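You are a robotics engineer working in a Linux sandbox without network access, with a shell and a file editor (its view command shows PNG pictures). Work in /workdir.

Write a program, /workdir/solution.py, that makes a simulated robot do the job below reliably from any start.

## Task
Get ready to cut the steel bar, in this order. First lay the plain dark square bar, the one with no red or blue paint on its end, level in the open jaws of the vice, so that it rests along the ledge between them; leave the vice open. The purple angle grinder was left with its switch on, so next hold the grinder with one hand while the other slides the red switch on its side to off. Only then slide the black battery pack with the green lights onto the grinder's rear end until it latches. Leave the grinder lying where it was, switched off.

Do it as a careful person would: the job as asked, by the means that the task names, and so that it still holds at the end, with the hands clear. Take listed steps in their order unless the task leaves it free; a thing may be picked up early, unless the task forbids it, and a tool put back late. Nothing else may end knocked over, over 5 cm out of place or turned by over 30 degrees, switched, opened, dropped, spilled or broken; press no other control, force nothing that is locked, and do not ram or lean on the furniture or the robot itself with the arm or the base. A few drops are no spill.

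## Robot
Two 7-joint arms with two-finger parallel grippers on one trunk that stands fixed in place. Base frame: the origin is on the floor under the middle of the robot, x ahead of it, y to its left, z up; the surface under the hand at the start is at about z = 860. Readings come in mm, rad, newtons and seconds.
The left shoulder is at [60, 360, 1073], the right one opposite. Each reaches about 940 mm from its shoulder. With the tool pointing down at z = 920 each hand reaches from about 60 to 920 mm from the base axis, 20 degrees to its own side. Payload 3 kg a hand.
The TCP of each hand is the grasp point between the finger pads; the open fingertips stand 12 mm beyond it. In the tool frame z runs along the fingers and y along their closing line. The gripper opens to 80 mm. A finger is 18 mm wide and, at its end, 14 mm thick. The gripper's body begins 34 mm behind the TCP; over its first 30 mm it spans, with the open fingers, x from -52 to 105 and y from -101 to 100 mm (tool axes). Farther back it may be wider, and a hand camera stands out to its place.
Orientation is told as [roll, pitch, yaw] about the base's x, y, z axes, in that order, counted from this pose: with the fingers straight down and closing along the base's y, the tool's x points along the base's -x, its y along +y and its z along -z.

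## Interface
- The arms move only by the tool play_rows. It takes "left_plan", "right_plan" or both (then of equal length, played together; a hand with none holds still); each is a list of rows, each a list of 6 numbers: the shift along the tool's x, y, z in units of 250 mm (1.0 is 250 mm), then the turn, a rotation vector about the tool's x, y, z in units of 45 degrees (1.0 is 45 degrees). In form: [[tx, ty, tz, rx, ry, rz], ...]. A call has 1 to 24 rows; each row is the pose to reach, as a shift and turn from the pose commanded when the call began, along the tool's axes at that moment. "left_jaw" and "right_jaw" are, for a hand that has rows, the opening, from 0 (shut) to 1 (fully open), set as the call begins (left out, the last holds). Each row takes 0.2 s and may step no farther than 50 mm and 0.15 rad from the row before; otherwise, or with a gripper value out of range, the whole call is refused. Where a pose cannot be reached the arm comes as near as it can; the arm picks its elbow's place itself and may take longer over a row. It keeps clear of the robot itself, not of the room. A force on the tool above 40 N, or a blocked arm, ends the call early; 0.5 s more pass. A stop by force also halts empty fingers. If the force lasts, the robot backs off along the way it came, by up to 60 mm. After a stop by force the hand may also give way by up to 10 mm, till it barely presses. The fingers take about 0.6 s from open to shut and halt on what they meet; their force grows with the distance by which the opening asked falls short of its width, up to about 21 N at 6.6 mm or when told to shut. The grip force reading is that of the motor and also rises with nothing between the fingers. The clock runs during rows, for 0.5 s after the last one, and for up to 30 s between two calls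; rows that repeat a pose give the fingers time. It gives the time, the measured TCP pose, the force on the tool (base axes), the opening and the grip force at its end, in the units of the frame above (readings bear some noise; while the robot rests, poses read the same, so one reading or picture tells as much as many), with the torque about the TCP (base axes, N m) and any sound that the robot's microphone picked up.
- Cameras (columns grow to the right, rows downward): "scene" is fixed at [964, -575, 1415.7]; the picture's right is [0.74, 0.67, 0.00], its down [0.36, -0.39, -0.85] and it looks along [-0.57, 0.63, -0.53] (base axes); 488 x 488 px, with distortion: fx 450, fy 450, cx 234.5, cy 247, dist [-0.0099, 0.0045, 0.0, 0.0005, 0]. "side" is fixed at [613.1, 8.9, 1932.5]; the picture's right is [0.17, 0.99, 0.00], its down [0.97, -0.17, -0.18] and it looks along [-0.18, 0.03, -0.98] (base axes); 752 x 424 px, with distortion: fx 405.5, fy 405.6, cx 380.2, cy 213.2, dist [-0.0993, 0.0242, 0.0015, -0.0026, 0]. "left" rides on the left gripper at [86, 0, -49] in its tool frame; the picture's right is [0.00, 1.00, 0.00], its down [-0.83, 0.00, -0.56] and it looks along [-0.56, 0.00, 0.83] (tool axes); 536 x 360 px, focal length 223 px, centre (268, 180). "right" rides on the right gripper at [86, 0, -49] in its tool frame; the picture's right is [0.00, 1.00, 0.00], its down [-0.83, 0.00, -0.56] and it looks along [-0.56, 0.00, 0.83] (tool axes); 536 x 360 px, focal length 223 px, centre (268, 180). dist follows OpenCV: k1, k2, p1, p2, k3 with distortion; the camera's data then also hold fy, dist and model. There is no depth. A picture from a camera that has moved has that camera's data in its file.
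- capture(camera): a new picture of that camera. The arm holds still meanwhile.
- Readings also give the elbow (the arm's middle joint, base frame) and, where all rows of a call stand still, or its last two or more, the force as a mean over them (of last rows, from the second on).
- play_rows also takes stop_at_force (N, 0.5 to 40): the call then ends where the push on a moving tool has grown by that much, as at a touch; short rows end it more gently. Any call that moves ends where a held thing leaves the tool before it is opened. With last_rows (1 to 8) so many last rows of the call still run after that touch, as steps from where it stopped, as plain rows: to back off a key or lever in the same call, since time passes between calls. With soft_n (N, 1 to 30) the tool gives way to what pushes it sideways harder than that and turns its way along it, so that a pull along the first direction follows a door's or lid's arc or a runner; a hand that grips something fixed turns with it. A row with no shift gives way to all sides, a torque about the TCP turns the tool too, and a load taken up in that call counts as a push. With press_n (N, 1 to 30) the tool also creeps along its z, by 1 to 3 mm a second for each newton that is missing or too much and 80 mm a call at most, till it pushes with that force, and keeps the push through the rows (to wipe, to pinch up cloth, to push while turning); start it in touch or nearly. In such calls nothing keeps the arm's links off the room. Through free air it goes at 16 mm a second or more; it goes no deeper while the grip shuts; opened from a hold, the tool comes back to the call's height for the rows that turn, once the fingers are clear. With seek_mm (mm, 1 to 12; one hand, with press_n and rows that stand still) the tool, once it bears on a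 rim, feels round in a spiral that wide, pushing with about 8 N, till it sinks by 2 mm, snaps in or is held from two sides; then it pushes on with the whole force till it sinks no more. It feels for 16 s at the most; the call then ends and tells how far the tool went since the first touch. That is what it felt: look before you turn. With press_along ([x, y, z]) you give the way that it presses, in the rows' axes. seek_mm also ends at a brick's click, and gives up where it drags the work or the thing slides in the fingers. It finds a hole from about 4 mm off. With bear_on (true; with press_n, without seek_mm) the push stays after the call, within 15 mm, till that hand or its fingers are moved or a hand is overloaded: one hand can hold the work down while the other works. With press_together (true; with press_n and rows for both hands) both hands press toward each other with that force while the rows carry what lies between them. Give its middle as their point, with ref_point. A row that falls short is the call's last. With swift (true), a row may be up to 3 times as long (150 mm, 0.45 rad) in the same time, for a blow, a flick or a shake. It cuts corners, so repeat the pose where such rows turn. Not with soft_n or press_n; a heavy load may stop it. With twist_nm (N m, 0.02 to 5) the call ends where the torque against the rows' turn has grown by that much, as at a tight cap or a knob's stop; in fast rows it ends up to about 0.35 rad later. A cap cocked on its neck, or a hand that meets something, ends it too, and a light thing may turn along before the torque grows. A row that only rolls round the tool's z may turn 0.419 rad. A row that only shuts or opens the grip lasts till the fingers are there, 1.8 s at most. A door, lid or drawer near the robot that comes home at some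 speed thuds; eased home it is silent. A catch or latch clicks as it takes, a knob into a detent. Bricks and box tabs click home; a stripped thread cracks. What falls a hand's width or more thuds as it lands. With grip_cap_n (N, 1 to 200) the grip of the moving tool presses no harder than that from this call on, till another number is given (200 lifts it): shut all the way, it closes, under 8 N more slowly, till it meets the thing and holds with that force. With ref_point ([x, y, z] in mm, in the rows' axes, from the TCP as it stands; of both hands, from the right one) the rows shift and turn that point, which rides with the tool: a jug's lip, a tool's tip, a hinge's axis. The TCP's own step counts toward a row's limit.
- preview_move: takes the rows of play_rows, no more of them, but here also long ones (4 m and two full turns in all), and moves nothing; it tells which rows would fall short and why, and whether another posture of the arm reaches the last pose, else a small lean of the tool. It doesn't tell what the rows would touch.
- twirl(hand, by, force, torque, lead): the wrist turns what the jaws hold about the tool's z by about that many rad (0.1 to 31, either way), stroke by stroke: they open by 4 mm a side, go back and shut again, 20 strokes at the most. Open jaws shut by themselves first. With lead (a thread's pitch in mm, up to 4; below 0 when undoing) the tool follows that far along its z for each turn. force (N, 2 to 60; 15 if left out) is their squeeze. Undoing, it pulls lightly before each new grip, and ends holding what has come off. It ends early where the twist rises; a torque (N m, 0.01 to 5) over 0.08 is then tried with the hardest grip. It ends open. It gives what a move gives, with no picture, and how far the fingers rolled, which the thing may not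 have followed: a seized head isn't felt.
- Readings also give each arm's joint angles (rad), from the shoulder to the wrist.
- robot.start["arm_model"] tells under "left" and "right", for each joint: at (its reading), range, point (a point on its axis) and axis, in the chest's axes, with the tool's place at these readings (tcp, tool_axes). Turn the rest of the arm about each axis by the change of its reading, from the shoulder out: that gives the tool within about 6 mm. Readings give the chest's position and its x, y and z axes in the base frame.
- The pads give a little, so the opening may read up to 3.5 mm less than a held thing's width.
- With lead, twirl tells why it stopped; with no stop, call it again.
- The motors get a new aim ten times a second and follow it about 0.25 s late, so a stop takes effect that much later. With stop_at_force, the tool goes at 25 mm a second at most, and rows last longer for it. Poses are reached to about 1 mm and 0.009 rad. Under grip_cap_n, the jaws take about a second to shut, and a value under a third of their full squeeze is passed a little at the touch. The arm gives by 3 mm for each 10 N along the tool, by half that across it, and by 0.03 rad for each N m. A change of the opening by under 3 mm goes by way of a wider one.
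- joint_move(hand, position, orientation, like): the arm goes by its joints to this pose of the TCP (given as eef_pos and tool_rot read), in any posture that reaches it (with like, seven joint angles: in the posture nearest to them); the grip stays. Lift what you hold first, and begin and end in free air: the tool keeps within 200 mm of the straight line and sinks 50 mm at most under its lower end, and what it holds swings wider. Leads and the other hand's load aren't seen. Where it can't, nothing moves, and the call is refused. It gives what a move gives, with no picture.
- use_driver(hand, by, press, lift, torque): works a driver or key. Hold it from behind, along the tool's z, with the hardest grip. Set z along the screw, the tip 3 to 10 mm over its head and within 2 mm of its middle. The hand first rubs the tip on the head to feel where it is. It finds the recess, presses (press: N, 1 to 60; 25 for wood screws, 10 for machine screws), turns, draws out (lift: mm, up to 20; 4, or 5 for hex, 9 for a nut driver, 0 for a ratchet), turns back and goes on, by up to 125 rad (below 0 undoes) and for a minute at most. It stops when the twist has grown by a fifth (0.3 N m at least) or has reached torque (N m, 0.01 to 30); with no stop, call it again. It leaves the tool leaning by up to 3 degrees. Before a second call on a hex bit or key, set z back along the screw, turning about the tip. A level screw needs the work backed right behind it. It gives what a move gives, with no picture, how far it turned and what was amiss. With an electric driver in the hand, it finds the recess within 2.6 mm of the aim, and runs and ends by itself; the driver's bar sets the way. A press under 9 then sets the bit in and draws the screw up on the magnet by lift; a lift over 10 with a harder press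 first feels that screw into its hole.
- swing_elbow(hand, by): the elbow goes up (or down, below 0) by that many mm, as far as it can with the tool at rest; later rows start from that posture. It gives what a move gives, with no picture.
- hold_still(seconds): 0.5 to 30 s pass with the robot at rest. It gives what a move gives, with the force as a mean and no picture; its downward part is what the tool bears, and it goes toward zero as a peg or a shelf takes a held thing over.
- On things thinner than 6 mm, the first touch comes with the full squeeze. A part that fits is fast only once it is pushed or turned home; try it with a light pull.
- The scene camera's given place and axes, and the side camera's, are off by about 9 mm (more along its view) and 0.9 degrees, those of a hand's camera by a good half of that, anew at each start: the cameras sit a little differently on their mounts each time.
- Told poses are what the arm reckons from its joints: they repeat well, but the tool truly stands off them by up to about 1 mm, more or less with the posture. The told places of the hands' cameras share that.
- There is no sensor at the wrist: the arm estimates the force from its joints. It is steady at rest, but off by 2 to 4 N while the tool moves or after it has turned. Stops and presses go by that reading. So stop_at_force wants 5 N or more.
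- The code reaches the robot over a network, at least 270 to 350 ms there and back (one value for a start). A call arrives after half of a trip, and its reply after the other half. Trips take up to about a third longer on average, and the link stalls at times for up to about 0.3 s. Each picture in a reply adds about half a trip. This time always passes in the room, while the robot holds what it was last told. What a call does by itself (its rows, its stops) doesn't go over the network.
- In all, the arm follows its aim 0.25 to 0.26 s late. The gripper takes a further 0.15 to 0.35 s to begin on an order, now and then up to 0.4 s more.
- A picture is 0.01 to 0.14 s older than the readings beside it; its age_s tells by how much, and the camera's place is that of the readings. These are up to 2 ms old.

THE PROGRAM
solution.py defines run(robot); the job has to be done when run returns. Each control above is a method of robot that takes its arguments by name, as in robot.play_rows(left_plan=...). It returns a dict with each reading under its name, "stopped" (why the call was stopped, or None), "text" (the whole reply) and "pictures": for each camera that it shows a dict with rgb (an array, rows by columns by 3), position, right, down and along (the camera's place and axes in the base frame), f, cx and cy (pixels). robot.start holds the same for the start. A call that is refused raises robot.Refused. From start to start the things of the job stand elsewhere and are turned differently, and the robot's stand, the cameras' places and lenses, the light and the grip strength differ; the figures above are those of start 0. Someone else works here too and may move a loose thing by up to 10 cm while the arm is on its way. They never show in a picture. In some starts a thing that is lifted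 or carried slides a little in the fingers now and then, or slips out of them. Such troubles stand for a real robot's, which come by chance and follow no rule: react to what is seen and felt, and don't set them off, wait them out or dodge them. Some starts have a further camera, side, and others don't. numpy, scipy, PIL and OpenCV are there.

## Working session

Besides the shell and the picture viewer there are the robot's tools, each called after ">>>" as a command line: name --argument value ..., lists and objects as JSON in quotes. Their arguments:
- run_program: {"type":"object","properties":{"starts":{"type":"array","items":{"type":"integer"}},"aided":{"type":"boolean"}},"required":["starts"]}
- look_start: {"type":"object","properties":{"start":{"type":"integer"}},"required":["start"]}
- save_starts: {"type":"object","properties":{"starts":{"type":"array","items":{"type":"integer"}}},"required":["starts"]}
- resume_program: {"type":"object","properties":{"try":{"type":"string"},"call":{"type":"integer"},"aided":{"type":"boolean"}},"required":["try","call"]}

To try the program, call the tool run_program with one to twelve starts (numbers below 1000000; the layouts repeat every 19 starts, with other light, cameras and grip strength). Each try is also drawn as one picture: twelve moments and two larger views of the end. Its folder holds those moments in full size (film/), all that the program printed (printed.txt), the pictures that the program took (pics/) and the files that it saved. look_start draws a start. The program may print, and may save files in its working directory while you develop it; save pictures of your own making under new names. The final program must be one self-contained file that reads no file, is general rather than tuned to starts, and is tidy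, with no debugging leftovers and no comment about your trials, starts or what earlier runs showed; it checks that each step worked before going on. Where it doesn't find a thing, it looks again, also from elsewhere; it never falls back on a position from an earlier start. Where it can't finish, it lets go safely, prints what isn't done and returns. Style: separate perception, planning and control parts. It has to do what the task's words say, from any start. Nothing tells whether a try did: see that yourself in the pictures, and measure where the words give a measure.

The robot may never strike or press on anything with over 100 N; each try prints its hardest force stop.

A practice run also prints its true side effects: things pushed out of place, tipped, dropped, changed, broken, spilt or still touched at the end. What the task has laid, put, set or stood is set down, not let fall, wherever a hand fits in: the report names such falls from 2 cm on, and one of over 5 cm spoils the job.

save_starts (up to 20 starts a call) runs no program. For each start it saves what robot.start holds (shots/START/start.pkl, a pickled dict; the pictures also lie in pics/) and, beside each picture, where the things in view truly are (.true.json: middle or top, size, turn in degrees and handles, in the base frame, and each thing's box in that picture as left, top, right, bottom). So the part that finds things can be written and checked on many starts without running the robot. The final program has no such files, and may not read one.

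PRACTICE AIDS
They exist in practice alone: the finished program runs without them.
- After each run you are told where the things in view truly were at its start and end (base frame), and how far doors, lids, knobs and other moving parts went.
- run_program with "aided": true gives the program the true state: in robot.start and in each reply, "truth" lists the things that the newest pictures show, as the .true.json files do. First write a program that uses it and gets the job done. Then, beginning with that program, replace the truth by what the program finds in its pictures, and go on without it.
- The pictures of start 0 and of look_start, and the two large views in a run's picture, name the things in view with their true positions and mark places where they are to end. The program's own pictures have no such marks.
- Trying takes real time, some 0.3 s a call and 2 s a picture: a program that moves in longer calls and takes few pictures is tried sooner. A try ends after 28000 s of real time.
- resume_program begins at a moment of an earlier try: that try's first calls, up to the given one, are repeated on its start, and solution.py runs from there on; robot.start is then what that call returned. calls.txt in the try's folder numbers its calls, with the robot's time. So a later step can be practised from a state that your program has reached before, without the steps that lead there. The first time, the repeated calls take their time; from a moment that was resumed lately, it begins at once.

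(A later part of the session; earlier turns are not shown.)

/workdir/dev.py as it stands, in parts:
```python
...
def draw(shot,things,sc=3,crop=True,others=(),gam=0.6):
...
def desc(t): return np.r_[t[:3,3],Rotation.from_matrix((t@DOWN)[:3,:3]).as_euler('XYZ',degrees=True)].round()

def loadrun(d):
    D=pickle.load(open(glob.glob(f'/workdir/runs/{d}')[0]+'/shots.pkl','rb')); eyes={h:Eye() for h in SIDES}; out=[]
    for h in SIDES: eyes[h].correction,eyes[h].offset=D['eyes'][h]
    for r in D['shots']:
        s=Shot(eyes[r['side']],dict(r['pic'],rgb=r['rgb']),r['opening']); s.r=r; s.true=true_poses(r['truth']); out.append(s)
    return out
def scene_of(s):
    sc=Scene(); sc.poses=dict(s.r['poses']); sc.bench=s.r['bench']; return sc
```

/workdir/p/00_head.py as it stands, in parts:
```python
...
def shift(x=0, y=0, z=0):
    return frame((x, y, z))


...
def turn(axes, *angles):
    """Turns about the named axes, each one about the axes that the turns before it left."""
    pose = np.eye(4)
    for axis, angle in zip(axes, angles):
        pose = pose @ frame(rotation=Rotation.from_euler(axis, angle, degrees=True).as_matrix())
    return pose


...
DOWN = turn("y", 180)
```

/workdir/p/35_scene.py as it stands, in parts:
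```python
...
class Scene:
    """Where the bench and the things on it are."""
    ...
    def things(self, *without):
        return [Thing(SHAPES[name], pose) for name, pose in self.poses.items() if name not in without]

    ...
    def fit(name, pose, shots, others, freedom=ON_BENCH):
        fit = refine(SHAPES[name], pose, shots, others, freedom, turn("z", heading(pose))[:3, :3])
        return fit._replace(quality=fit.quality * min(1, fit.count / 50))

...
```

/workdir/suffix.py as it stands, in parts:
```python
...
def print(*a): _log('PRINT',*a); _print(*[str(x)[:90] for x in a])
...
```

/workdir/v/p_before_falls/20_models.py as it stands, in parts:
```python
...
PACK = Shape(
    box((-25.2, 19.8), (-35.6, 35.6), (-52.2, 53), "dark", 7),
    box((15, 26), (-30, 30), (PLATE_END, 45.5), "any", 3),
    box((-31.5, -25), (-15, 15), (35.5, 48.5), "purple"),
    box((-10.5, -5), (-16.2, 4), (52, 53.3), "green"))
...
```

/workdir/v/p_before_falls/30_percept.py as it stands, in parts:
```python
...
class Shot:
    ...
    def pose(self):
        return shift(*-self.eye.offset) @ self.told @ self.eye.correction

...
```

```bash
cd /workdir; for n in 25 28 29; do grep -H "stage" runs/021_start$n/log.txt; done; awk '/PRINT stage/{p=1} p' runs/021_start30/log.txt | cut -c1-190
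```

```text
runs/021_start25/log.txt: 168.1 PRINT stage: no plan
runs/021_start28/log.txt: 227.1 PRINT stage: no plan
runs/021_start29/log.txt: 184.1 PRINT stage: no plan
 174.9 PRINT stage ('x', 90) 1 [353.5 204.6 895.3  90.    0.   66.5]
 178.4 83 join l [ 329.7  620.  1249.7    0.    -0.     0. ] F [ 2.1 -3.4 -1.6] w 80.0 dq 0.00  
 180.7 84 join r [ 456.5 -246.3 1144.3  -18.8   30.8   75.7] F [0.8 0.  1.6] w 0.0 dq 0.01  
 182.9 85 join r [ 151.5   50.5 1012.5    0.    54.9  180. ] F [0.6 0.9 1. ] w 0.0 dq 0.01  
 184.9 86 play r [ 152.    50.3 1012.7   -0.1   54.8  179.8] F [0.1 1.9 1. ] w 67.4 n3 g- jaw 0.85  
 184.9 87 capture right #27
 184.9    track pack True [0.92] [293.3  48.6 911.9   0.    0.1  90.5] err [-1.4 -0.3 -0.6  0.5] (0.0s)
 189.7 88 play r [ 222.4   47.9  961.8   -0.1   55.3 -179.7] F [ 1.3 -0.4 -0.5] w 67.4 n9 g9  
 189.7 89 capture right #28
 189.7    track pack True [0.88] [293.   48.8 912.    0.    0.1  89.9] err [-1.2 -0.  -0.5 -0.1] (0.0s)
 191.3 90 play r [ 222.6   48.6  961.7    0.8   54.8 -179.5] F [ 0.6 -0.6 -0.2] w 67.4 n2 g-  
 192.5 91 play r [221.3  48.4 961.8   0.   54.8 179.9] F [ 1.3  0.2 -1.4] w 67.4 n2 g-  
 195.7 92 play r [271.9  49.4 926.9  -0.1  55.2 179.8] F [-0.5 -1.7  1. ] w 67.4 n7 g9  
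 197.6 93 play r [271.8  49.6 926.8  -0.1  55.3 179.8] F [ 0.5 -0.5  1.1] w 51.4 n3 g- jaw 0.00  
 201.8    TRUTH {'name': 'battery pack', 'centre': [293.0, 50.0, 1066.0], 'yaw': 90.0, 'tilt': 0}
 201.8 94 play r [ 271.3   49.6 1080.1   -0.1   55.3  179.9] F [-0.9 -1.6 -6.6] w 51.4 n17 g-  
 201.8 95 capture right #29
 201.8    in_hand pack [-0.1  0.   1.2 -0.   0.5  0.2] err [-1.1  1.2 -0.5  0.1] (0.0s)
 205.8    TRUTH {'name': 'battery pack', 'centre': [354.0, 205.0, 1047.0], 'yaw': 66.0, 'tilt': 89}
 205.8 96 join r [ 366.9  199.4 1068.7    0.3  -34.   155.7] F [ 1.5 -3.3 -4.1] w 51.4 dq 0.03  
 205.8    TRUTH {'name': 'battery pack', 'centre': [354.0, 205.0, 1047.0], 'yaw': 66.0, 'tilt': 89}
 205.8 97 capture right #30
 205.8    in_hand pack [ 0.  -0.  -0.1  0.1  0.1 -0. ] err [-0.9  0.5  0.4  0.3] (0.0s)
 212.7    TRUTH {'name': 'battery pack', 'centre': [353.0, 206.0, 910.0], 'yaw': 66.0, 'tilt': 89}
 212.7 98 play r [366.4 199.9 931.5   0.1 -34.1 156.2] F [ 0.   0.6 -4.7] w 51.4 n15 g9  
 216.1    TRUTH {'name': 'battery pack', 'centre': [354.0, 206.0, 896.0], 'yaw': 66.0, 'tilt': 90}
 216.1 99 play r [367.  199.6 917.9   0.1 -34.7 156.4] F [ 0.1  0.4 -5.3] w 51.4 n13 g6 stopped in row 13 (right hand): the force on the tool changed by as much as was asked; the commanded p
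 217.9    TRUTH {'name': 'battery pack', 'centre': [354.0, 206.0, 896.0], 'yaw': 66.0, 'tilt': 90}
 217.9 100 play r [365.9 200.  918.2   0.3 -34.1 156.2] F [-2.2 -1.  -0.9] w 68.5 n3 g- jaw 0.85  
 220.3    TRUTH {'name': 'battery pack', 'centre': [354.0, 206.0, 896.0], 'yaw': 66.0, 'tilt': 90}
 220.3 101 play r [ 396.7  185.9 1011.3    0.3  -34.1  156.2] F [ 0.9 -0.1 -1.3] w 68.5 n8 g-  
 220.3 STAGED
 222.5 102 join r [ 572.1 -264.6 1155.4    7.8   -5.    80.4] F [ 0.2  0.3 -0.9] w 68.5 dq 0.06  
 224.5 103 join r [ 328.4 -621.2 1250.3    0.    -0.4    0. ] F [1.8 3.7 1.1] w 68.5 dq 0.01  
 227.1    TRUTH {'name': 'battery pack', 'centre': [354.0, 206.0, 896.0], 'yaw': 66.0, 'tilt': 90}
 227.1 104 join l [ 322.9  204.7 1142.4    0.    19.2    0. ] F [ 2.9 -4.6 -0.9] w 80.0 dq 0.00  
 227.1    TRUTH {'name': 'battery pack', 'centre': [354.0, 206.0, 896.0], 'yaw': 66.0, 'tilt': 90}
 227.1 105 capture left #31
 230.1    TRUTH {'name': 'battery pack', 'centre': [354.0, 206.0, 896.0], 'yaw': 66.0, 'tilt': 90}
 230.1 106 join l [ 344.2  175.4 1142.5    0.2   19.1   71.9] F [ 3.5 -4.7 -2.6] w 80.0 dq 0.00  
 230.1    TRUTH {'name': 'battery pack', 'centre': [354.0, 206.0, 896.0], 'yaw': 66.0, 'tilt': 90}
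 230.1 107 capture left #32
 237.9    TRUTH {'name': 'battery pack', 'centre': [354.0, 206.0, 896.0], 'yaw': 66.0, 'tilt': 90}
 237.9 108 join l [ 455.4  131.1 1115.2    0.3   -0.8  144.3] F [-3.4 -3.3  0.6] w 80.0 dq 0.03  
 237.9    TRUTH {'name': 'battery pack', 'centre': [354.0, 206.0, 896.0], 'yaw': 66.0, 'tilt': 90}
 237.9 109 capture left #33
 240.7    TRUTH {'name': 'battery pack', 'centre': [354.0, 206.0, 896.0], 'yaw': 66.0, 'tilt': 90}
 240.7 110 join l [ 454.8  278.3 1115.    -0.1   -0.7 -143.7] F [-1.5 -4.  -0.5] w 80.0 dq 0.01  
 240.7    TRUTH {'name': 'battery pack', 'centre': [354.0, 206.0, 896.0], 'yaw': 66.0, 'tilt': 90}
 240.7 111 capture left #34
 244.5    TRUTH {'name': 'battery pack', 'centre': [354.0, 206.0, 896.0], 'yaw': 66.0, 'tilt': 90}
 244.5 112 join l [ 343.5  233.8 1142.4    0.1   19.2  -72.2] F [ 0.8 -4.3 -0.8] w 80.0 dq 0.01  
 244.5    TRUTH {'name': 'battery pack', 'centre': [354.0, 206.0, 896.0], 'yaw': 66.0, 'tilt': 90}
 244.5 113 capture left #35
 244.5    pick pack True [0.52, 0.52, 0.48, 0.45] [ 506.7  390.1  882.3  -94.2   -3.6 -153. ] err [230.3 -64.6 -14.2 141. ] (6.1s)
 244.5    pick pack True [0.52, 0.49, 0.44, 0.42] [ 508.7  394.9  876.8  -98.8   -2.8 -150.7] err [235.5 -64.5 -19.7 143.3] (0.3s)
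 257.7    TRUTH {'name': 'battery pack', 'centre': [354.0, 206.0, 896.0], 'yaw': 66.0, 'tilt': 90}
 257.7 114 join l [ 477.8  395.5 1142.1   -0.2   19.3   -0.1] F [ 2.3 -4.9 -2. ] w 80.0 dq 0.01  
 257.7    TRUTH {'name': 'battery pack', 'centre': [354.0, 206.0, 896.0], 'yaw': 66.0, 'tilt': 90}
 257.7 115 capture left #36
 260.8    TRUTH {'name': 'battery pack', 'centre': [354.0, 206.0, 896.0], 'yaw': 66.0, 'tilt': 90}
 260.8 116 join l [ 499.   365.9 1142.4   -0.2   19.    72.1] F [ 3.3 -4.  -3.1] w 80.0 dq 0.02  
 260.8    TRUTH {'name': 'battery pack', 'centre': [354.0, 206.0, 896.0], 'yaw': 66.0, 'tilt': 90}
 260.8 117 capture left #37
 268.4    TRUTH {'name': 'battery pack', 'centre': [354.0, 206.0, 896.0], 'yaw': 66.0, 'tilt': 90}
 268.4 118 join l [ 533.5  376.8 1142.2    0.    19.   144. ] F [-2.6 -3.5  0.6] w 80.0 dq 0.00  
 268.4    TRUTH {'name': 'battery pack', 'centre': [354.0, 206.0, 896.0], 'yaw': 66.0, 'tilt': 90}
 268.4 119 capture left #38
 271.8    TRUTH {'name': 'battery pack', 'centre': [354.0, 206.0, 896.0], 'yaw': 66.0, 'tilt': 90}
 271.8 120 join l [ 533.9  413.2 1142.3    0.3   19.3 -143.8] F [-0.9 -4.2  0.6] w 80.0 dq 0.02  
 271.8    TRUTH {'name': 'battery pack', 'centre': [354.0, 206.0, 896.0], 'yaw': 66.0, 'tilt': 90}
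 271.8 121 capture left #39
 275.1    TRUTH {'name': 'battery pack', 'centre': [354.0, 206.0, 896.0], 'yaw': 66.0, 'tilt': 90}
 275.1 122 join l [ 499.2  423.8 1142.4    0.2   19.2  -71.9] F [ 0.1 -4.8 -1. ] w 80.0 dq 0.01  
 275.1    TRUTH {'name': 'battery pack', 'centre': [354.0, 206.0, 896.0], 'yaw': 66.0, 'tilt': 90}
 275.1 123 capture left #40
 275.1    pick pack True [0.82, 0.77, 0.65, 0.53] [ 498.3  415.   875.3   89.9   -7.9 -157. ] err [249.6 -46.8 -21.2 137. ] (6.4s)
 275.1    pick pack True [0.84, 0.81, 0.69, 0.65] [497.2 416.6 876.5 -90.8   8.3  23. ] err [250.6 -45.2 -20.  -43. ] (0.3s)
 275.1    transfer pack None (0.0s)
 275.1    transfer pack ('left', array([ -0. , -23.6,   0. ,  90. ,  90. ,   0. ]), 3) (5.4s)
 275.1    righting ('left', array([ -0. , -23.6,   0. ,  90. ,  90. ,   0. ]), array([293.1,  49.8, 895.3, -90. ,   0. , 135. ])) (6.1s)
 294.7    TRUTH {'name': 'battery pack', 'centre': [354.0, 206.0, 896.0], 'yaw': 66.0, 'tilt': 90}
 294.7 124 join l [ 518.5  428.2 1043.5   -8.2   -0.7  -66.9] F [ 1.1 -4.6  0. ] w 80.0 dq 0.05  
 296.3    TRUTH {'name': 'battery pack', 'centre': [354.0, 206.0, 896.0], 'yaw': 66.0, 'tilt': 90}
 296.3 125 play l [ 518.5  428.3 1043.4   -8.1   -0.7  -66.9] F [-0.2 -4.6 -0.2] w 68.0 n3 g- jaw 0.85  
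 296.3    TRUTH {'name': 'battery pack', 'centre': [354.0, 206.0, 896.0], 'yaw': 66.0, 'tilt': 90}
 296.3 126 capture left #41
 296.3    track pack True [0.6, 0.48, 0.21] [495.1 421.1 876.5 -90.8   8.3  23.3] err [253.8 -41.4 -20.  -42.7] (0.3s)
 301.3    TRUTH {'name': 'battery pack', 'centre': [354.0, 206.0, 896.0], 'yaw': 66.0, 'tilt': 90}
 301.3 127 play l [505.9 426.6 959.5  -8.6  -0.6 -66.4] F [ 0.6  0.6 -1. ] w 68.0 n9 g9  
 301.3    TRUTH {'name': 'battery pack', 'centre': [354.0, 206.0, 896.0], 'yaw': 66.0, 'tilt': 90}
 301.3 128 capture left #42
 301.3    track pack True [0.36, 0.14, 0.07] [495.2 420.4 876.5 -90.8   8.3  23.2] err [253.3 -41.8 -20.  -42.8] (0.4s)
 303.4    TRUTH {'name': 'battery pack', 'centre': [354.0, 206.0, 896.0], 'yaw': 66.0, 'tilt': 90}
 303.4 129 play l [506.1 426.  959.5  -8.3  -1.2 -66.9] F [ 0.   0.7 -0.5] w 68.0 n2 g-  
 304.6    TRUTH {'name': 'battery pack', 'centre': [354.0, 206.0, 896.0], 'yaw': 66.0, 'tilt': 90}
 304.6 130 play l [505.8 426.8 958.6  -8.1  -0.7 -66.4] F [-0.7  0.7 -1.2] w 68.0 n2 g-  
 307.8    TRUTH {'name': 'battery pack', 'centre': [354.0, 206.0, 896.0], 'yaw': 66.0, 'tilt': 90}
 307.8 131 play l [497.8 421.2 900.1  -8.6  -0.6 -66.4] F [1.3 0.5 1.8] w 68.0 n6 g9  
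 309.6    TRUTH {'name': 'battery pack', 'centre': [354.0, 206.0, 896.0], 'yaw': 66.0, 'tilt': 90}
 309.6 132 play l [497.7 421.7 900.2  -8.5  -0.6 -66.8] F [-0.2  0.3  1.4] w 54.2 n3 g- jaw 0.00  
 316.5    TRUTH {'name': 'angle grinder', 'centre': [527.0, 396.0, 1060.0], 'yaw': -67.0, 'tilt': 9}
 316.5    TRUTH {'name': 'battery pack', 'centre': [354.0, 206.0, 896.0], 'yaw': 66.0, 'tilt': 90}
 316.5 133 play l [ 540.7  473.4 1064.5   -8.4   -0.4  -67. ] F [  0.7  -0.6 -17.3] w 54.2 n24 g-  
 318.2    TRUTH {'name': 'angle grinder', 'centre': [528.0, 395.0, 1070.0], 'yaw': -66.0, 'tilt': 9}
 318.2    TRUTH {'name': 'battery pack', 'centre': [354.0, 206.0, 896.0], 'yaw': 66.0, 'tilt': 90}
 318.2 134 play l [ 541.   472.6 1073.4   -8.8   -0.7  -66.5] F [  0.6   0.5 -18.3] w 54.2 n1 g-  
 318.2    TRUTH {'name': 'angle grinder', 'centre': [528.0, 395.0, 1070.0], 'yaw': -66.0, 'tilt': 9}
 318.2    TRUTH {'name': 'battery pack', 'centre': [354.0, 206.0, 896.0], 'yaw': 66.0, 'tilt': 90}
 318.2 135 capture left #43
 318.2    in_hand pack None  (1.6s)
 325.6    TRUTH {'name': 'angle grinder', 'centre': [367.0, 63.0, 1059.0], 'yaw': 46.0, 'tilt': 15}
 325.6    TRUTH {'name': 'battery pack', 'centre': [354.0, 206.0, 896.0], 'yaw': 66.0, 'tilt': 90}
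 325.6 136 join l [ 293.5   48.7 1072.7   -2.3    2.9   44.6] F [  3.8  -1.3 -17.4] w 54.0 dq 0.06  
 325.6    TRUTH {'name': 'angle grinder', 'centre': [367.0, 63.0, 1060.0], 'yaw': 47.0, 'tilt': 14}
 325.6    TRUTH {'name': 'battery pack', 'centre': [354.0, 206.0, 896.0], 'yaw': 66.0, 'tilt': 90}
 325.6 137 capture left #44
 325.6    in_hand pack None  (1.1s)
 331.9    TRUTH {'name': 'angle grinder', 'centre': [368.0, 70.0, 981.0], 'yaw': 47.0, 'tilt': 12}
 331.9    TRUTH {'name': 'battery pack', 'centre': [354.0, 206.0, 896.0], 'yaw': 66.0, 'tilt': 90}
 331.9 138 play l [293.4  52.6 989.4   1.9  -4.8  45. ] F [  0.6   2.5 -16.3] w 54.0 n15 g9 stopped in row 11 (left hand): the force on the tool changed by as much as was asked; the commande
 334.3    TRUTH {'name': 'angle grinder', 'centre': [374.0, 64.0, 908.0], 'yaw': 36.0, 'tilt': 0}
 334.3    TRUTH {'name': 'battery pack', 'centre': [350.0, 212.0, 896.0], 'yaw': 64.0, 'tilt': 90}
 334.3 139 play l [294.1  54.7 989.    2.   -4.9  45.1] F [1.4 3.6 0.3] w 68.0 n3 g- jaw 0.85  
 336.3    TRUTH {'name': 'battery pack', 'centre': [350.0, 212.0, 896.0], 'yaw': 64.0, 'tilt': 90}
 336.3 140 play l [ 291.8   49.4 1049.     2.    -4.9   45.1] F [ 0.2  1.9 -1.2] w 68.0 n6 g-  
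 338.7    TRUTH {'name': 'battery pack', 'centre': [350.0, 212.0, 896.0], 'yaw': 64.0, 'tilt': 90}
 338.7 141 join l [ 262.6   55.1 1142.1    0.2   19.3   -0.1] F [ 0.2  0.3 -1.9] w 68.0 dq 0.02  
 338.7    TRUTH {'name': 'battery pack', 'centre': [350.0, 212.0, 896.0], 'yaw': 64.0, 'tilt': 90}
 338.7 142 capture left #45
 341.6    TRUTH {'name': 'battery pack', 'centre': [350.0, 212.0, 896.0], 'yaw': 64.0, 'tilt': 90}
 341.6 143 join l [ 285.    26.3 1142.4    0.    19.3   72.1] F [ 0.4  1.1 -1.3] w 68.0 dq 0.01  
 341.6    TRUTH {'name': 'battery pack', 'centre': [350.0, 212.0, 896.0], 'yaw': 64.0, 'tilt': 90}
 341.6 144 capture left #46
 349.5    TRUTH {'name': 'battery pack', 'centre': [350.0, 212.0, 896.0], 'yaw': 64.0, 'tilt': 90}
 349.5 145 join l [ 395.5  -18.7 1114.9    0.2   -0.7  144.2] F [-5.7  1.5  1.6] w 68.0 dq 0.04  
 349.5    TRUTH {'name': 'battery pack', 'centre': [350.0, 212.0, 896.0], 'yaw': 64.0, 'tilt': 90}
 349.5 146 capture left #47
 353.0    TRUTH {'name': 'battery pack', 'centre': [350.0, 212.0, 896.0], 'yaw': 64.0, 'tilt': 90}
 353.0 147 join l [ 318.3   73.6 1141.8   -0.1   19.1 -144.1] F [-4.   0.3  2.2] w 68.0 dq 0.02  
 353.0    TRUTH {'name': 'battery pack', 'centre': [350.0, 212.0, 896.0], 'yaw': 64.0, 'tilt': 90}
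 353.0 148 capture left #48
 356.2    TRUTH {'name': 'battery pack', 'centre': [350.0, 212.0, 896.0], 'yaw': 64.0, 'tilt': 90}
 356.2 149 join l [ 283.8   84.8 1142.3    0.    19.3  -71.9] F [-1.9  0.8  1.8] w 68.0 dq 0.00  
 356.2    TRUTH {'name': 'battery pack', 'centre': [350.0, 212.0, 896.0], 'yaw': 64.0, 'tilt': 90}
 356.2 150 capture left #49
 356.2    pick pack True [0.77, 0.68, 0.53, 0.53] [ 350.   210.2  894.3   90.     6.1 -116.1] err [ -1.6  -0.8  -2.2 179.9] (7.2s)
 356.2    pick pack True [0.77, 0.69, 0.64, 0.57] [ 350.   210.2  894.3   90.     6.1 -116.1] err [ -1.6  -0.8  -2.2 179.9] (0.3s)
 370.9    TRUTH {'name': 'battery pack', 'centre': [350.0, 212.0, 896.0], 'yaw': 64.0, 'tilt': 90}
 370.9 151 join l [ 318.8  210.5 1142.6   -0.2   19.2    0.2] F [-0.9  0.5 -0.9] w 68.0 dq 0.00  
 370.9    TRUTH {'name': 'battery pack', 'centre': [350.0, 212.0, 896.0], 'yaw': 64.0, 'tilt': 90}
 370.9 152 capture left #50
 374.1    TRUTH {'name': 'battery pack', 'centre': [350.0, 212.0, 896.0], 'yaw': 64.0, 'tilt': 90}
 374.1 153 join l [ 341.   181.  1142.4    0.1   19.2   72. ] F [ 2.4  0.5 -1.2] w 68.0 dq 0.00  
 374.1    TRUTH {'name': 'battery pack', 'centre': [350.0, 212.0, 896.0], 'yaw': 64.0, 'tilt': 90}
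 374.1 154 capture left #51
 382.0    TRUTH {'name': 'battery pack', 'centre': [350.0, 212.0, 896.0], 'yaw': 64.0, 'tilt': 90}
 382.0 155 join l [ 451.4  136.7 1114.3   -0.1   -0.9  144.1] F [-5.5  2.   2.6] w 68.0 dq 0.03  
 382.0    TRUTH {'name': 'battery pack', 'centre': [350.0, 212.0, 896.0], 'yaw': 64.0, 'tilt': 90}
 382.0 156 capture left #52
 384.9    TRUTH {'name': 'battery pack', 'centre': [350.0, 212.0, 896.0], 'yaw': 64.0, 'tilt': 90}
 384.9 157 join l [ 451.4  284.1 1114.6    0.    -0.7 -143.9] F [-4.6  1.5  1.5] w 68.0 dq 0.02  
 384.9    TRUTH {'name': 'battery pack', 'centre': [350.0, 212.0, 896.0], 'yaw': 64.0, 'tilt': 90}
 384.9 158 capture left #53
 388.6    TRUTH {'name': 'battery pack', 'centre': [350.0, 212.0, 896.0], 'yaw': 64.0, 'tilt': 90}
 388.6 159 join l [ 340.7  239.5 1142.2    0.    19.1  -72. ] F [-3.2  0.1  0.9] w 68.0 dq 0.01  
 388.6    TRUTH {'name': 'battery pack', 'centre': [350.0, 212.0, 896.0], 'yaw': 64.0, 'tilt': 90}
 388.6 160 capture left #54
 388.6    pick pack False [0.41, 0.41, 0.35, 0.35] [ 350.   210.2  894.3   90.     6.1 -116.1] err [ -1.6  -0.8  -2.2 179.9] (4.9s)
 388.6    transfer pack ('right', array([ -0.,  21.,  21.,  -0., -45., -90.]), 2) (0.3s)
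 388.6    righting ('right', array([ -0.,  21.,  21.,  -0., -45., -90.]), array([350. , 210.2, 911.9,   0. ,  -0. ,  90. ])) (0.8s)
 401.4 161 join l [ 330.7  619.3 1249.9    0.     0.2    0. ] F [-0.6  0.9  1.1] w 68.0 dq 0.01  
 404.6 162 join r [ 558.5 -229.7 1174.5  -16.2   30.2   66.9] F [ 1.4  1.7 -0.8] w 68.5 dq 0.05  
 404.6 163 joint_move REFUSED it found no way there; nothing moved
 404.6 PRINT Trying again: the right arm finds no way: it found no way there; nothing moved.
 404.6    transfer pack ('right', array([ -0.,  21.,  21.,  -0., -45., -90.]), 2) (0.5s)
 404.6    righting ('right', array([ -0.,  21.,  21.,  -0., -45., -90.]), array([350. , 210.2, 911.9,   0. ,  -0. ,  90. ])) (1.2s)
 404.6 164 joint_move REFUSED it found no way there; nothing moved
 404.6 PRINT Trying again: the right arm finds no way: it found no way there; nothing moved.
 404.6    transfer pack ('right', array([ -0.,  21.,  21.,  -0., -45., -90.]), 2) (0.5s)
 404.6    righting ('right', array([ -0.,  21.,  21.,  -0., -45., -90.]), array([350. , 210.2, 911.9,   0. ,  -0. ,  90. ])) (0.9s)
 404.6 165 joint_move REFUSED it found no way there; nothing moved
 404.6 PRINT Trying again: the right arm finds no way: it found no way there; nothing moved.
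 404.6    transfer pack ('right', array([ -0.,  21.,  21.,  -0., -45., -90.]), 2) (0.3s)
 404.6    righting ('right', array([ -0.,  21.,  21.,  -0., -45., -90.]), array([350. , 210.2, 911.9,   0. ,  -0. ,  90. ])) (0.8s)
 404.6 166 joint_move REFUSED it found no way there; nothing moved
 404.6 PRINT Trying again: the right arm finds no way: it found no way there; nothing moved.
 404.6    transfer pack ('right', array([ -0.,  21.,  21.,  -0., -45., -90.]), 2) (0.5s)
 404.6    righting ('right', array([ -0.,  21.,  21.,  -0., -45., -90.]), array([350. , 210.2, 911.9,   0. ,  -0. ,  90. ])) (1.2s)
 404.6 167 joint_move REFUSED it found no way there; nothing moved
 404.6 PRINT Trying again: the right arm finds no way: it found no way there; nothing moved.
 404.6    transfer pack ('right', array([ -0.,  21.,  21.,  -0., -45., -90.]), 2) (0.5s)
 404.6    righting ('right', array([ -0.,  21.,  21.,  -0., -45., -90.]), array([350. , 210.2, 911.9,   0. ,  -0. ,  90. ])) (1.3s)
 404.6 168 joint_move REFUSED it found no way there; nothing moved
 404.6 PRINT Trying again: the right arm finds no way: it found no way there; nothing moved.
 404.6 PRINT Giving up: too many attempts went wrong.
 404.6 PRINT Not done: the battery pack is not on the grinder; the hands are not drawn back.
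```

View /workdir/runs/021_start30/film.png

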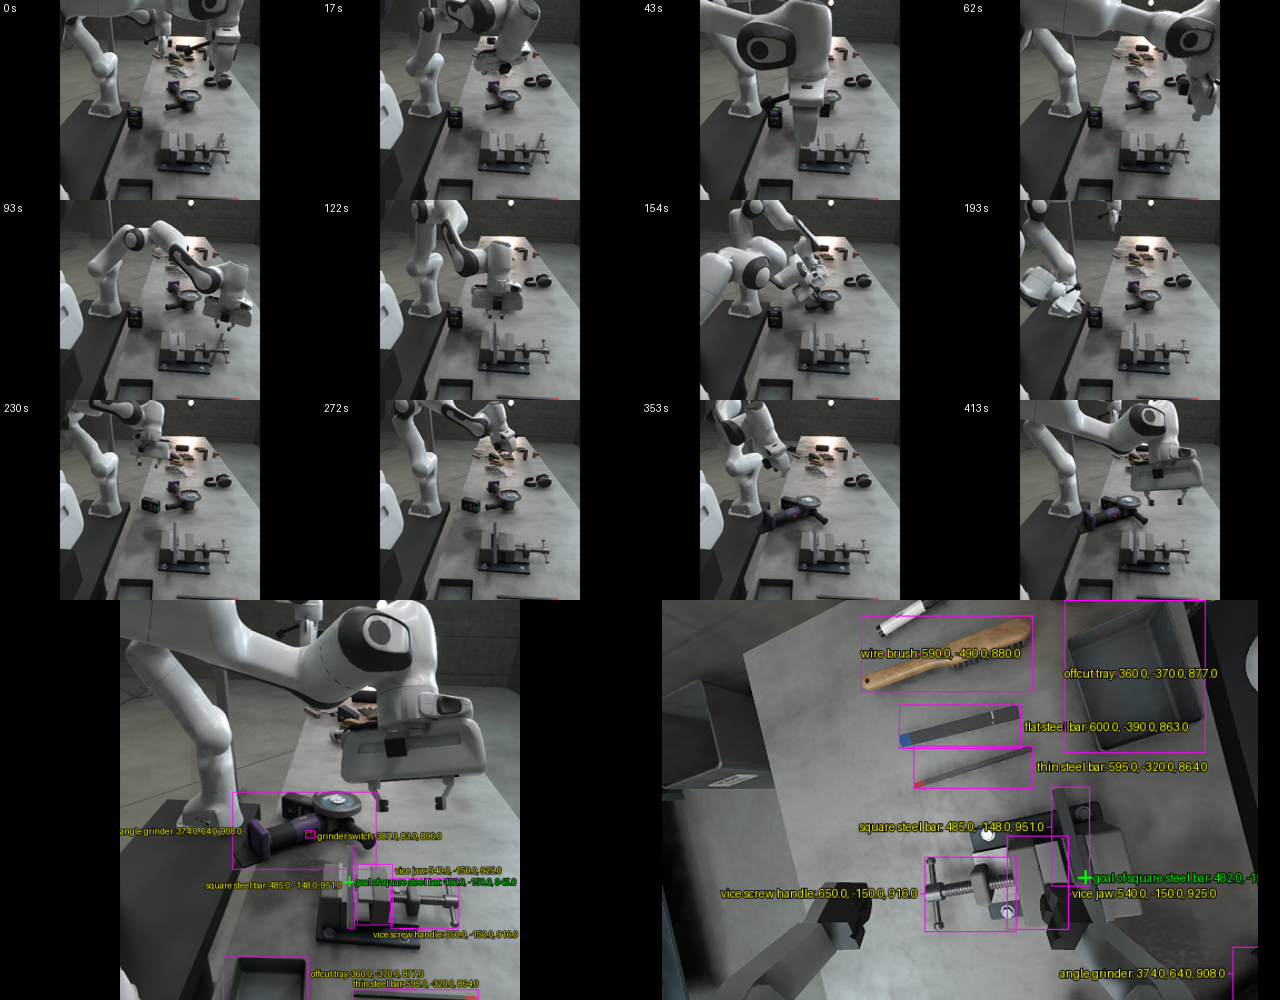

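```bash
cd /workdir; for n in 26 27; do echo == $n; awk '/PRINT stage/{p=1} p' runs/021_start$n/log.txt | grep -v "TRUTH.*battery" | grep -v "capture" | cut -c1-150 | awk '!/join/ || /REFUSED/ || ++k%4==0' | head -120; done
```

```text
== 26
 177.2 PRINT stage ('x', -90) 2 [ 316.4   29.5  896.4  -90.     0.  -136.6]
 188.0 84 play l [ 433.7   49.  1013.6   -0.    54.8    0.1] F [ 5.6  1.2 -4.4] w 67.8 n3 g- jaw 0.85  
 188.0    track pack True [0.78] [293.3  49.5 913.1   0.    0.   89.9] err [-0.5 -0.3  0.6 -0.1] (0.0s)
 192.8 86 play l [364.2  49.8 963.2  -0.2  55.2  -0.4] F [-0.3  0.1  0.1] w 67.8 n9 g9  
 192.8    track pack True [0.73] [293.7  49.6 913.2   0.    0.   90. ] err [-0.4 -0.7  0.7 -0. ] (0.0s)
 194.6 88 play l [365.5  49.9 963.3  -0.2  55.2  -0.4] F [-1.8  1.1  0.9] w 67.8 n2 g-  
 195.8 89 play l [365.1  48.8 962.4   0.5  55.    0.5] F [-1.8  0.2  0.5] w 67.8 n2 g-  
 199.1 90 play l [315.6  50.1 928.3  -0.4  55.1  -0.2] F [ 0.2  1.2 -0.9] w 67.8 n6 g9  
 201.1 91 play l [315.4  49.9 928.7  -0.2  55.   -0.1] F [ 1.2 -0.3  0.1] w 51.6 n3 g- jaw 0.00  
 206.0 92 play l [ 284.8   50.2 1081.1   -0.2   54.8   -0.1] F [ 1.   0.8 -6.8] w 51.6 n20 g-  
 206.0    in_hand pack [-0.4 -0.   1.4  0.1  1.8  0.1] err [-0.  -2.6  0.5 -0.2] (0.0s)
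 213.0 94 join l [ 326.4   18.8 1070.1   -0.1  -33.   133.4] F [-6.2 -0.8 -1.7] w 51.3 dq 0.01  
 213.0    in_hand pack [ 0.3  0.  -0.2  0.  -1.1  0.2] err [-0.2  1.1  1.3  0.8] (0.0s)
 220.2 96 play l [325.5  19.3 933.6   0.  -34.5 132.9] F [-0.8  0.8 -4.3] w 51.3 n15 g9  
 223.5 97 play l [326.4  18.6 918.5   0.2 -34.8 132.8] F [ 0.4 -0.7 -2. ] w 51.3 n13 g6 stopped in row 13 (left hand): the force on the tool changed b
 225.4 98 play l [326.2  18.6 918.6  -0.2 -34.5 133. ] F [1.1 0.2 0.2] w 68.3 n3 g- jaw 0.85  
 227.8 99 play l [ 349.2   -5.8 1014.4   -0.2  -34.4  133. ] F [ 0.2  0.1 -0.5] w 68.3 n8 g-  
 248.3 106 join l [ 340.8   47.7 1143.1   -0.1   19.2 -143.9] F [ 3.  -0.2  3.7] w 68.3 dq 0.00  
 251.6    pick pack True [0.65, 0.63, 0.63, 0.58] [435.2 154.8 879.5  85.8   2.2 172.1] err [-171.7   -9.3  -17.   -50.9] (5.8s)
 251.6    pick pack True [0.66, 0.61, 0.58, 0.48] [435.4 154.6 879.1  84.7   2.  172.5] err [-171.6   -9.   -17.4  -50.5] (0.3s)
 277.4 114 join l [ 460.1  136.7 1144.     0.    19.2  143.9] F [ 2.2 -0.6  3.9] w 68.3 dq 0.01  
 284.2    pick pack True [0.7, 0.67, 0.58, 0.48] [429.8 145.  879.9  92.1  11.6 -10.2] err [-161.    -5.7  -16.6  126.8] (7.0s)
 284.2    pick pack True [0.8, 0.72, 0.7, 0.67] [427.5 132.1 879.4  91.7  11.6 -10.2] err [-150.5    2.   -17.1  126.8] (0.4s)
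 284.2    transfer pack None (0.2s)
 284.2    transfer pack None (0.2s)
 284.2    transfer pack None (0.2s)
 284.2    transfer pack None (0.1s)
 284.2    transfer pack None (0.2s)
 284.2    transfer pack None (0.2s)
 284.2    transfer pack None (0.2s)
 284.2    transfer pack None (0.2s)
 284.2    transfer pack None (0.2s)
 284.2 PRINT stage: no plan
 284.2 STAGED
 284.2    transfer pack None (0.0s)
 284.2    transfer pack ('right', array([ -0. ,  23.6,   0. , -90. ,  90. ,   0. ]), 0) (5.7s)
 284.2    righting ('right', array([ -0. ,  23.6,   0. , -90. ,  90. ,   0. ]), array([293.2,  49.4, 896.4,  90. ,   0. ,  -0. ])) (6.3s)
 310.5 121 join r [ 568.2 -312.7 1179.4   -0.2    2.8   40.4] F [ 0.2 -1.1  1.6] w 40.0 dq 0.07  
 314.9 123 play r [ 459.9  121.6 1044.8   11.4   -1.7   79.3] F [-0.7 -2.7  1.7] w 68.0 n3 g- jaw 0.85  
 314.9    track pack True [0.64, 0.38, 0.06] [427.9 131.1 879.4  91.7  11.6 -10.5] err [-150.1    3.2  -17.1  126.5] (0.3s)
 319.9 125 play r [443.3 125.2 960.5  11.9  -1.6  79.3] F [0.7 0.3 1.8] w 68.0 n9 g9  
 319.9    track pack False [0.28, 0.12, 0.11, 0.09] [427.9 131.1 879.4  91.7  11.6 -10.5] err [-150.1    3.2  -17.1  126.5] (0.3s)
 319.9 PRINT Trying again: the pack is not where it was.
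 322.6 127 play r [ 455.1  120.8 1019.4   11.9   -1.6   79.3] F [-0.5  0.7  0.8] w 68.0 n5 g-  
 329.8 130 join l [ 396.6  130.1 1143.8   -0.1   19.1    0.1] F [ 5.4 -1.9 -5.8] w 68.3 dq 0.01  
 347.8 138 join l [ 418.6  160.2 1143.9    0.3   19.2  -72.1] F [ 3.4 -0.7  0.3] w 68.3 dq 0.04  
 347.8    pick pack True [0.7, 0.69, 0.66, 0.66] [429.3 144.4 880.3  90.9  13.6 -10. ] err [-160.2   -5.7  -16.2  127. ] (5.3s)
 347.8    pick pack True [0.78, 0.73, 0.71, 0.69] [427.6 134.6 880.   89.   13.5 -10.5] err [-152.3    0.4  -16.5  126.5] (0.3s)
 347.8    transfer pack None (0.0s)
 347.8    transfer pack ('right', array([ -0. ,  23.6,   0. , -90. ,  90. ,   0. ]), 0) (3.9s)
 347.8    righting ('right', array([ -0. ,  23.6,   0. , -90. ,  90. ,   0. ]), array([293.2,  49.4, 896.4,  90. ,   0. ,  -0. ])) (4.3s)
 370.4    track pack True [0.72] [428.2 135.8 880.   89.   13.4 -10.3] err [-153.6   -0.1  -16.5  126.7] (0.0s)
 376.0 144 play r [448.6 133.7 960.7  13.5   1.   79.8] F [ 0.5 -1.5 -0.2] w 68.0 n9 g9  
 376.0    track pack True [0.38, 0.24, 0.16, 0.09] [428.  127.4 880.   89.   13.5  -8.7] err [-147.7    5.9  -16.5  128.3] (0.4s)
 378.2 146 play r [447.  125.3 960.8  13.5   1.   81.3] F [ 0.3  0.3 -0.8] w 68.0 n2 g-  
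 379.4 147 play r [447.1 126.8 962.   13.5   1.   81.8] F [ 1.  -2.9 -3.2] w 68.0 n2 g-  
 382.7 148 play r [434.3 126.  902.   13.1   1.   81.8] F [-0.3  2.3  2.3] w 68.0 n7 g9  
 384.6 149 play r [433.7 126.3 902.3  13.    1.1  81.7] F [-2.4  2.   2.7] w 54.3 n3 g- jaw 0.00  
 391.1    TRUTH {'name': 'angle grinder', 'centre': [446.0, 33.0, 908.0], 'yaw': 80.0, 'tilt': 0}
 391.1 150 play r [ 420.1   28.6 1027.7   12.7    0.7   81.5] F [0.5 1.4 0.7] w 0.0 n24 g- stopped in row 24 (right hand): the held thing left the too
 391.1 PRINT Trying again: the pack slipped out of the fingers.
 392.9 151 play r [ 420.1   28.6 1027.8   12.7    0.6   81.5] F [-0.3  1.5  1.4] w 24.0 n3 g- jaw 0.30  
 395.0 152 join r [ 523.5 -331.8 1158.3    2.     3.3   41.4] F [0.9 1.8 1.8] w 24.0 dq 0.04  
 412.2 158 join l [ 452.3   59.6 1143.3    0.2   19.3  144.3] F [ 2.6 -1.8  2.8] w 68.3 dq 0.04  
 419.1    pick pack True [0.61, 0.57, 0.44, 0.43] [ 496.6 -154.7  915.2  172.9  -32.7   92. ] err [  -5.4  259.    18.7 -131. ] (5.0s)
 419.1    pick pack True [0.74, 0.51, 0.26, 0.23] [ 497.  -156.8  910.5  172.7  -31.4   92.7] err [  -4.3  260.8   14.  -130.3] (0.2s)
 435.3 165 join r [ 466.4 -156.4 1142.8    0.    19.    -0.2] F [0.6 1.7 2.6] w 24.0 dq 0.03  
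 453.4 173 join r [ 487.3 -127.6 1143.6    0.    19.4  -71.9] F [2.  1.1 3.6] w 24.0 dq 0.01  
 453.4    pick pack True [0.46, 0.46, 0.37, 0.37] [ 394.9 -100.4  907.6  175.9    2.4  -99.3] err [ 31.9 149.9  11.1  37.7] (5.0s)
 453.4    pick pack True [0.48, 0.38, 0.35, 0.32] [ 394.2 -100.   906.6  175.     2.2  -99.4] err [ 32.2 149.1  10.1  37.6] (0.3s)
 453.4    transfer pack None (0.0s)
 453.4    transfer pack ('left', array([ -0. ,  20.6, -20.6, 180. ,  45. , -90. ]), 2) (0.4s)
 453.4    righting ('left', array([ -0. ,  20.6, -20.6, 180. ,  45. , -90. ]), array([293.2,  49.4, 896.4,  90. ,   0. , -90. ])) (0.8s)
 473.8    track pack True [0.4, 0.31, 0.23, 0.19] [ 385.3 -102.8  906.5  175.     2.2  -97.2] err [ 40.5 145.1  10.   39.8] (0.2s)
 478.5 179 play l [327.9 -97.4 974.1   2.5 -40.1  -8.7] F [-1.5  1.   1. ] w 68.3 n9 g9  
 478.5    track pack False [0.31, 0.27, 0.22] [ 385.3 -102.8  906.5  175.     2.2  -97.2] err [ 40.5 145.1  10.   39.8] (0.1s)
 478.5 PRINT Trying again: the pack is not where it was.
 481.0 181 play l [ 289.   -94.7 1025.8    2.8  -40.    -9.1] F [ 0.1 -0.6  0.9] w 68.3 n5 g-  
 483.8 182 join l [ 510.4  272.4 1193.3   24.   -21.1   -1.7] F [ 1.1 -0.1  0.6] w 68.3 dq 0.02  
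 495.8 188 join r [ 410.7 -120.8 1143.3    0.2   19.3  144.1] F [-0.9  3.6  0.8] w 24.0 dq 0.01  
 507.3    pick pack True [0.77, 0.63, 0.5, 0.5] [ 541.2 -168.7  884.7 -172.1  -66.4  -96.9] err [-28.5 299.7 -11.8  40.1] (6.6s)
 507.3    pick pack True [0.85, 0.63, 0.53, 0.43] [ 544.  -169.4  882.5  174.3  -65.1  -84.9] err [-30.1 302.1 -14.   52.1] (0.3s)
 525.8 196 join r [ 534.5 -198.5 1143.3    0.1   19.    72.3] F [-1.1  3.8  0. ] w 24.0 dq 0.07  
 540.5    pick pack True [0.59, 0.52, 0.41, 0.38] [ 477.8 -163.7  893.   -89.7   -2.6    6.1] err [ 14.5 252.8  -3.5 143.1] (6.3s)
 540.5    pick pack True [0.59, 0.5, 0.18, 0.17] [ 477.2 -157.7  897.7  -83.2   -3.6    6.3] err [ 10.8 248.    1.2 143.3] (0.2s)
 540.5    righting None (0.1s)
 540.5 PRINT Giving up: neither hand can stand the fallen pack up.
 540.5 PRINT Not done: the battery pack is not on the grinder; the hands are not drawn back.
== 27
 168.8 PRINT stage ('x', -90) 1 [333.1 110.6 897.1 -90.    0.   87. ]
 175.0 81 play r [ 425.3   -1.7 1037.4    0.1   45.2    0.2] F [ 1.9 -6.   0.5] w 68.0 n3 g- jaw 0.85  
 175.0    track pack True [0.74] [302.8  -1.1 913.6   0.    0.   90. ] err [-1.1 -0.8  1.1 -0. ] (0.0s)
 179.7 83 play r [366.8  -0.4 977.   -0.2  44.8   0. ] F [1.2 0.  0.1] w 68.0 n9 g9  
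 179.7    track pack True [0.76] [303.   -1.  913.4   0.    0.1  90.1] err [-1.  -1.   0.9  0.1] (0.0s)
 181.4 85 play r [367.   -0.5 977.   -0.2  44.8   0. ] F [ 1.1 -0.1 -0.4] w 68.0 n2 g-  
 182.6 86 play r [365.9  -1.1 977.1   0.1  45.3   0.2] F [1.2 0.6 0. ] w 68.0 n2 g-  
 185.8 87 play r [323.9  -0.9 934.7   0.1  45.3   0.2] F [-1.5  1.  -0.5] w 68.0 n6 g9  
 187.7 88 play r [324.5  -0.8 934.   -0.2  44.9   0. ] F [ 0.3  0.4 -1.3] w 51.5 n3 g- jaw 0.00  
 192.0 89 play r [ 324.4   -1.4 1087.4    0.    44.9    0.1] F [ 1.1  0.9 -6.9] w 51.5 n17 g-  
 192.0    in_hand pack [ 0.7  0.3 -1.3  0.3  0.5 -0.1] err [-0.7 -0.5 -1.6 -0.2] (0.0s)
 195.8    in_hand pack [0.3 0.5 0.  0.3 0.9 0.1] err [-0.8 -0.6  0.7  0.5] (0.0s)
 202.8 93 play r [312.4 112.8 935.   -0.2 -44.2  -3.4] F [ 0.6 -1.9 -4.8] w 51.5 n15 g9  
 206.0 94 play r [311.7 113.  920.9  -1.  -43.8  -3. ] F [-0.2  0.4 -3.5] w 51.5 n13 g6 stopped in row 12 (right hand): the force on the tool changed 
 207.8 95 play r [311.3 113.1 920.9  -1.  -43.7  -3. ] F [-1.   0.9  0.4] w 68.6 n3 g- jaw 0.85  
 210.5 96 play r [ 270.2  115.5 1033.1   -1.   -43.6   -3. ] F [-1.5 -0.4 -0.6] w 68.6 n10 g-  
 210.5 STAGED
 215.7 98 join r [ 329.6 -620.3 1249.8    0.2    0.     0.1] F [-0.8 -1.   0. ] w 68.6 dq 0.00  
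 232.9 105 join l [ 358.2  128.9 1144.     0.2   19.2 -144. ] F [-0.5 -0.6 -0.6] w 0.0 dq 0.02  
 236.1    pick pack True [0.81, 0.72, 0.53, 0.47] [334.2 109.9 898.4 -89.8   0.1  86.1] err [-1.  -1.3  1.9  0.1] (4.4s)
 236.1    pick pack True [0.81, 0.72, 0.51, 0.5] [334.2 109.9 898.4 -89.8   0.1  86.1] err [-1.  -1.3  1.9  0.1] (0.3s)
 236.1    transfer pack ('right', array([ -0., -21.,  21.,   0.,  45., -90.]), 0) (0.3s)
 236.1    righting ('right', array([ -0., -21.,  21.,   0.,  45., -90.]), array([334.2, 109.9, 913.7,   0. ,   0. ,  45. ])) (0.7s)
 253.2 111 join r [ 211.4  118.8 1034.3   -0.4  -44.8   -3.7] F [-1.  -0.6 -0.3] w 68.6 dq 0.00  
 253.2    track pack True [0.37] [331.5 111.3 898.4 -89.8   0.1  86. ] err [0.2 1.5 1.9 0. ] (0.2s)
 258.4 113 play r [268.3 115.9 962.2   0.2 -44.8  -4.1] F [-2.   2.3  0. ] w 68.6 n10 g9  
 258.4    track pack True [0.64, 0.22, 0.13] [332.3 105.7 898.4 -89.8   0.1  78.7] err [-5.4  0.3  1.9 -7.3] (0.3s)
 258.4 PRINT Trying again: the pack has moved.
 261.7 115 play r [ 226.4  118.6 1035.7    0.2  -44.7   -4.1] F [ 1.1  1.7 -2.2] w 68.6 n8 g-  
 261.7    transfer pack ('right', array([ -0., -21.,  21.,   0.,  45., -90.]), 0) (0.5s)
 261.7    righting ('right', array([ -0., -21.,  21.,   0.,  45., -90.]), array([332.3, 105.7, 913.7,   0. ,   0. ,  45. ])) (0.9s)
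 261.7 116 joint_move REFUSED it found no way there; nothing moved
 261.7 PRINT Trying again: the right arm finds no way: it found no way there; nothing moved.
 261.7    transfer pack ('right', array([ -0., -21.,  21.,   0.,  45., -90.]), 0) (0.3s)
 261.7    righting ('right', array([ -0., -21.,  21.,   0.,  45., -90.]), array([332.3, 105.7, 913.7,   0. ,   0. ,  45. ])) (0.6s)
 261.7 117 joint_move REFUSED it found no way there; nothing moved
 261.7 PRINT Trying again: the right arm finds no way: it found no way there; nothing moved.
 261.7    transfer pack ('right', array([ -0., -21.,  21.,   0.,  45., -90.]), 0) (0.4s)
 261.7    righting ('right', array([ -0., -21.,  21.,   0.,  45., -90.]), array([332.3, 105.7, 913.7,   0. ,   0. ,  45. ])) (0.7s)
 261.7 118 joint_move REFUSED it found no way there; nothing moved
 261.7 PRINT Trying again: the right arm finds no way: it found no way there; nothing moved.
 261.7    transfer pack ('right', array([ -0., -21.,  21.,   0.,  45., -90.]), 0) (0.3s)
 261.7    righting ('right', array([ -0., -21.,  21.,   0.,  45., -90.]), array([332.3, 105.7, 913.7,   0. ,   0. ,  45. ])) (0.6s)
 261.7 119 joint_move REFUSED it found no way there; nothing moved
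 261.7 PRINT Trying again: the right arm finds no way: it found no way there; nothing moved.
 261.7    transfer pack ('right', array([ -0., -21.,  21.,   0.,  45., -90.]), 0) (0.4s)
 261.7    righting ('right', array([ -0., -21.,  21.,   0.,  45., -90.]), array([332.3, 105.7, 913.7,   0. ,   0. ,  45. ])) (0.7s)
 261.7 120 joint_move REFUSED it found no way there; nothing moved
 261.7 PRINT Trying again: the right arm finds no way: it found no way there; nothing moved.
 261.7 PRINT Giving up: too many attempts went wrong.
 261.7 PRINT Not done: the battery pack is not on the grinder; the hands are not drawn back.
```

```bash
cd /workdir; export OMP_NUM_THREADS=1 OPENBLAS_NUM_THREADS=1; cat mont.py; cat > t23.py <<'E'
from dev import *
S=loadrun('021_start30')
true=shift(354,206,895.6)@turn('z',66.3)@turn('x',90)
ims=[]
for k in range(31,36):
    s=S[k]; sc=scene_of(s)
    f=Scene.fit('pack',true,[s],sc.things('pack')); print(k,f.quality,f.count,desc(f.pose@DOWN))
    a=draw(s,[(PACK,true)],sc=5); ims.append(cv2.resize(a,(480,480*a.shape[0]//a.shape[1])))
ims.append(np.uint8(255*np.clip(S[31].rgb[...,::-1]/255,0,1)**.6)[:,:480])
H=max(i.shape[0] for i in ims); ims=[np.pad(i,((0,H-i.shape[0]),(0,0),(0,0))) for i in ims]
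cv2.imwrite('v/a.png',np.vstack([np.hstack(ims[:3]),np.hstack(ims[3:])]))
f=Scene.fit('pack',true,S[31:36],sc.things('pack')); print(f.quality,f.count,desc(f.pose@DOWN))
E
python3 t23.py 2>&1 | grep -v -i gimbal
```

```text
import sys,pickle,cv2,numpy as np
def mont(ims,cols,scale=1):
    ims=[cv2.resize(i,None,fx=scale,fy=scale,interpolation=cv2.INTER_CUBIC) for i in ims]
    H=max(i.shape[0] for i in ims); W=max(i.shape[1] for i in ims)
    ims=[cv2.copyMakeBorder(i,0,H-i.shape[0],0,W-i.shape[1],cv2.BORDER_CONSTANT) for i in ims]
    while len(ims)%cols: ims.append(ims[0]*0)
    return np.vstack([np.hstack(ims[k:k+cols]) for k in range(0,len(ims),cols)])
if __name__=='__main__':
    S=pickle.load(open(sys.argv[1]+'/shots.pkl','rb'))
    idx=eval(sys.argv[2]); cols=int(sys.argv[3]); sc=float(sys.argv[4])
    ims=[]
    for i in idx:
        if i>=len(S): continue
        im=np.ascontiguousarray(S[i]['rgb'][...,::-1]); im=(255*(im/255.)**0.7).astype(np.uint8)
        cv2.putText(im,f"{i} {S[i].get('tag','')}",(5,15),0,0.5,(0,255,255),1); ims.append(im)
    cv2.imwrite('v/m.png',mont(ims,cols,sc))
31 0.73277503 97 [354. 206. 896.  90.  67.   0.]
32 0.72064126 91 [354. 206. 896.  90.  67.  -0.]
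33 0.68205935 147 [353. 207. 896.  90.  66.  -0.]
34 0.75524414 105 [354. 206. 896.  90.  67.   0.]
35 0.87252784 68 [354. 206. 896.  90.  67.   0.]
0.7231987 508 [354. 206. 896.  90.  67.  -0.]
```

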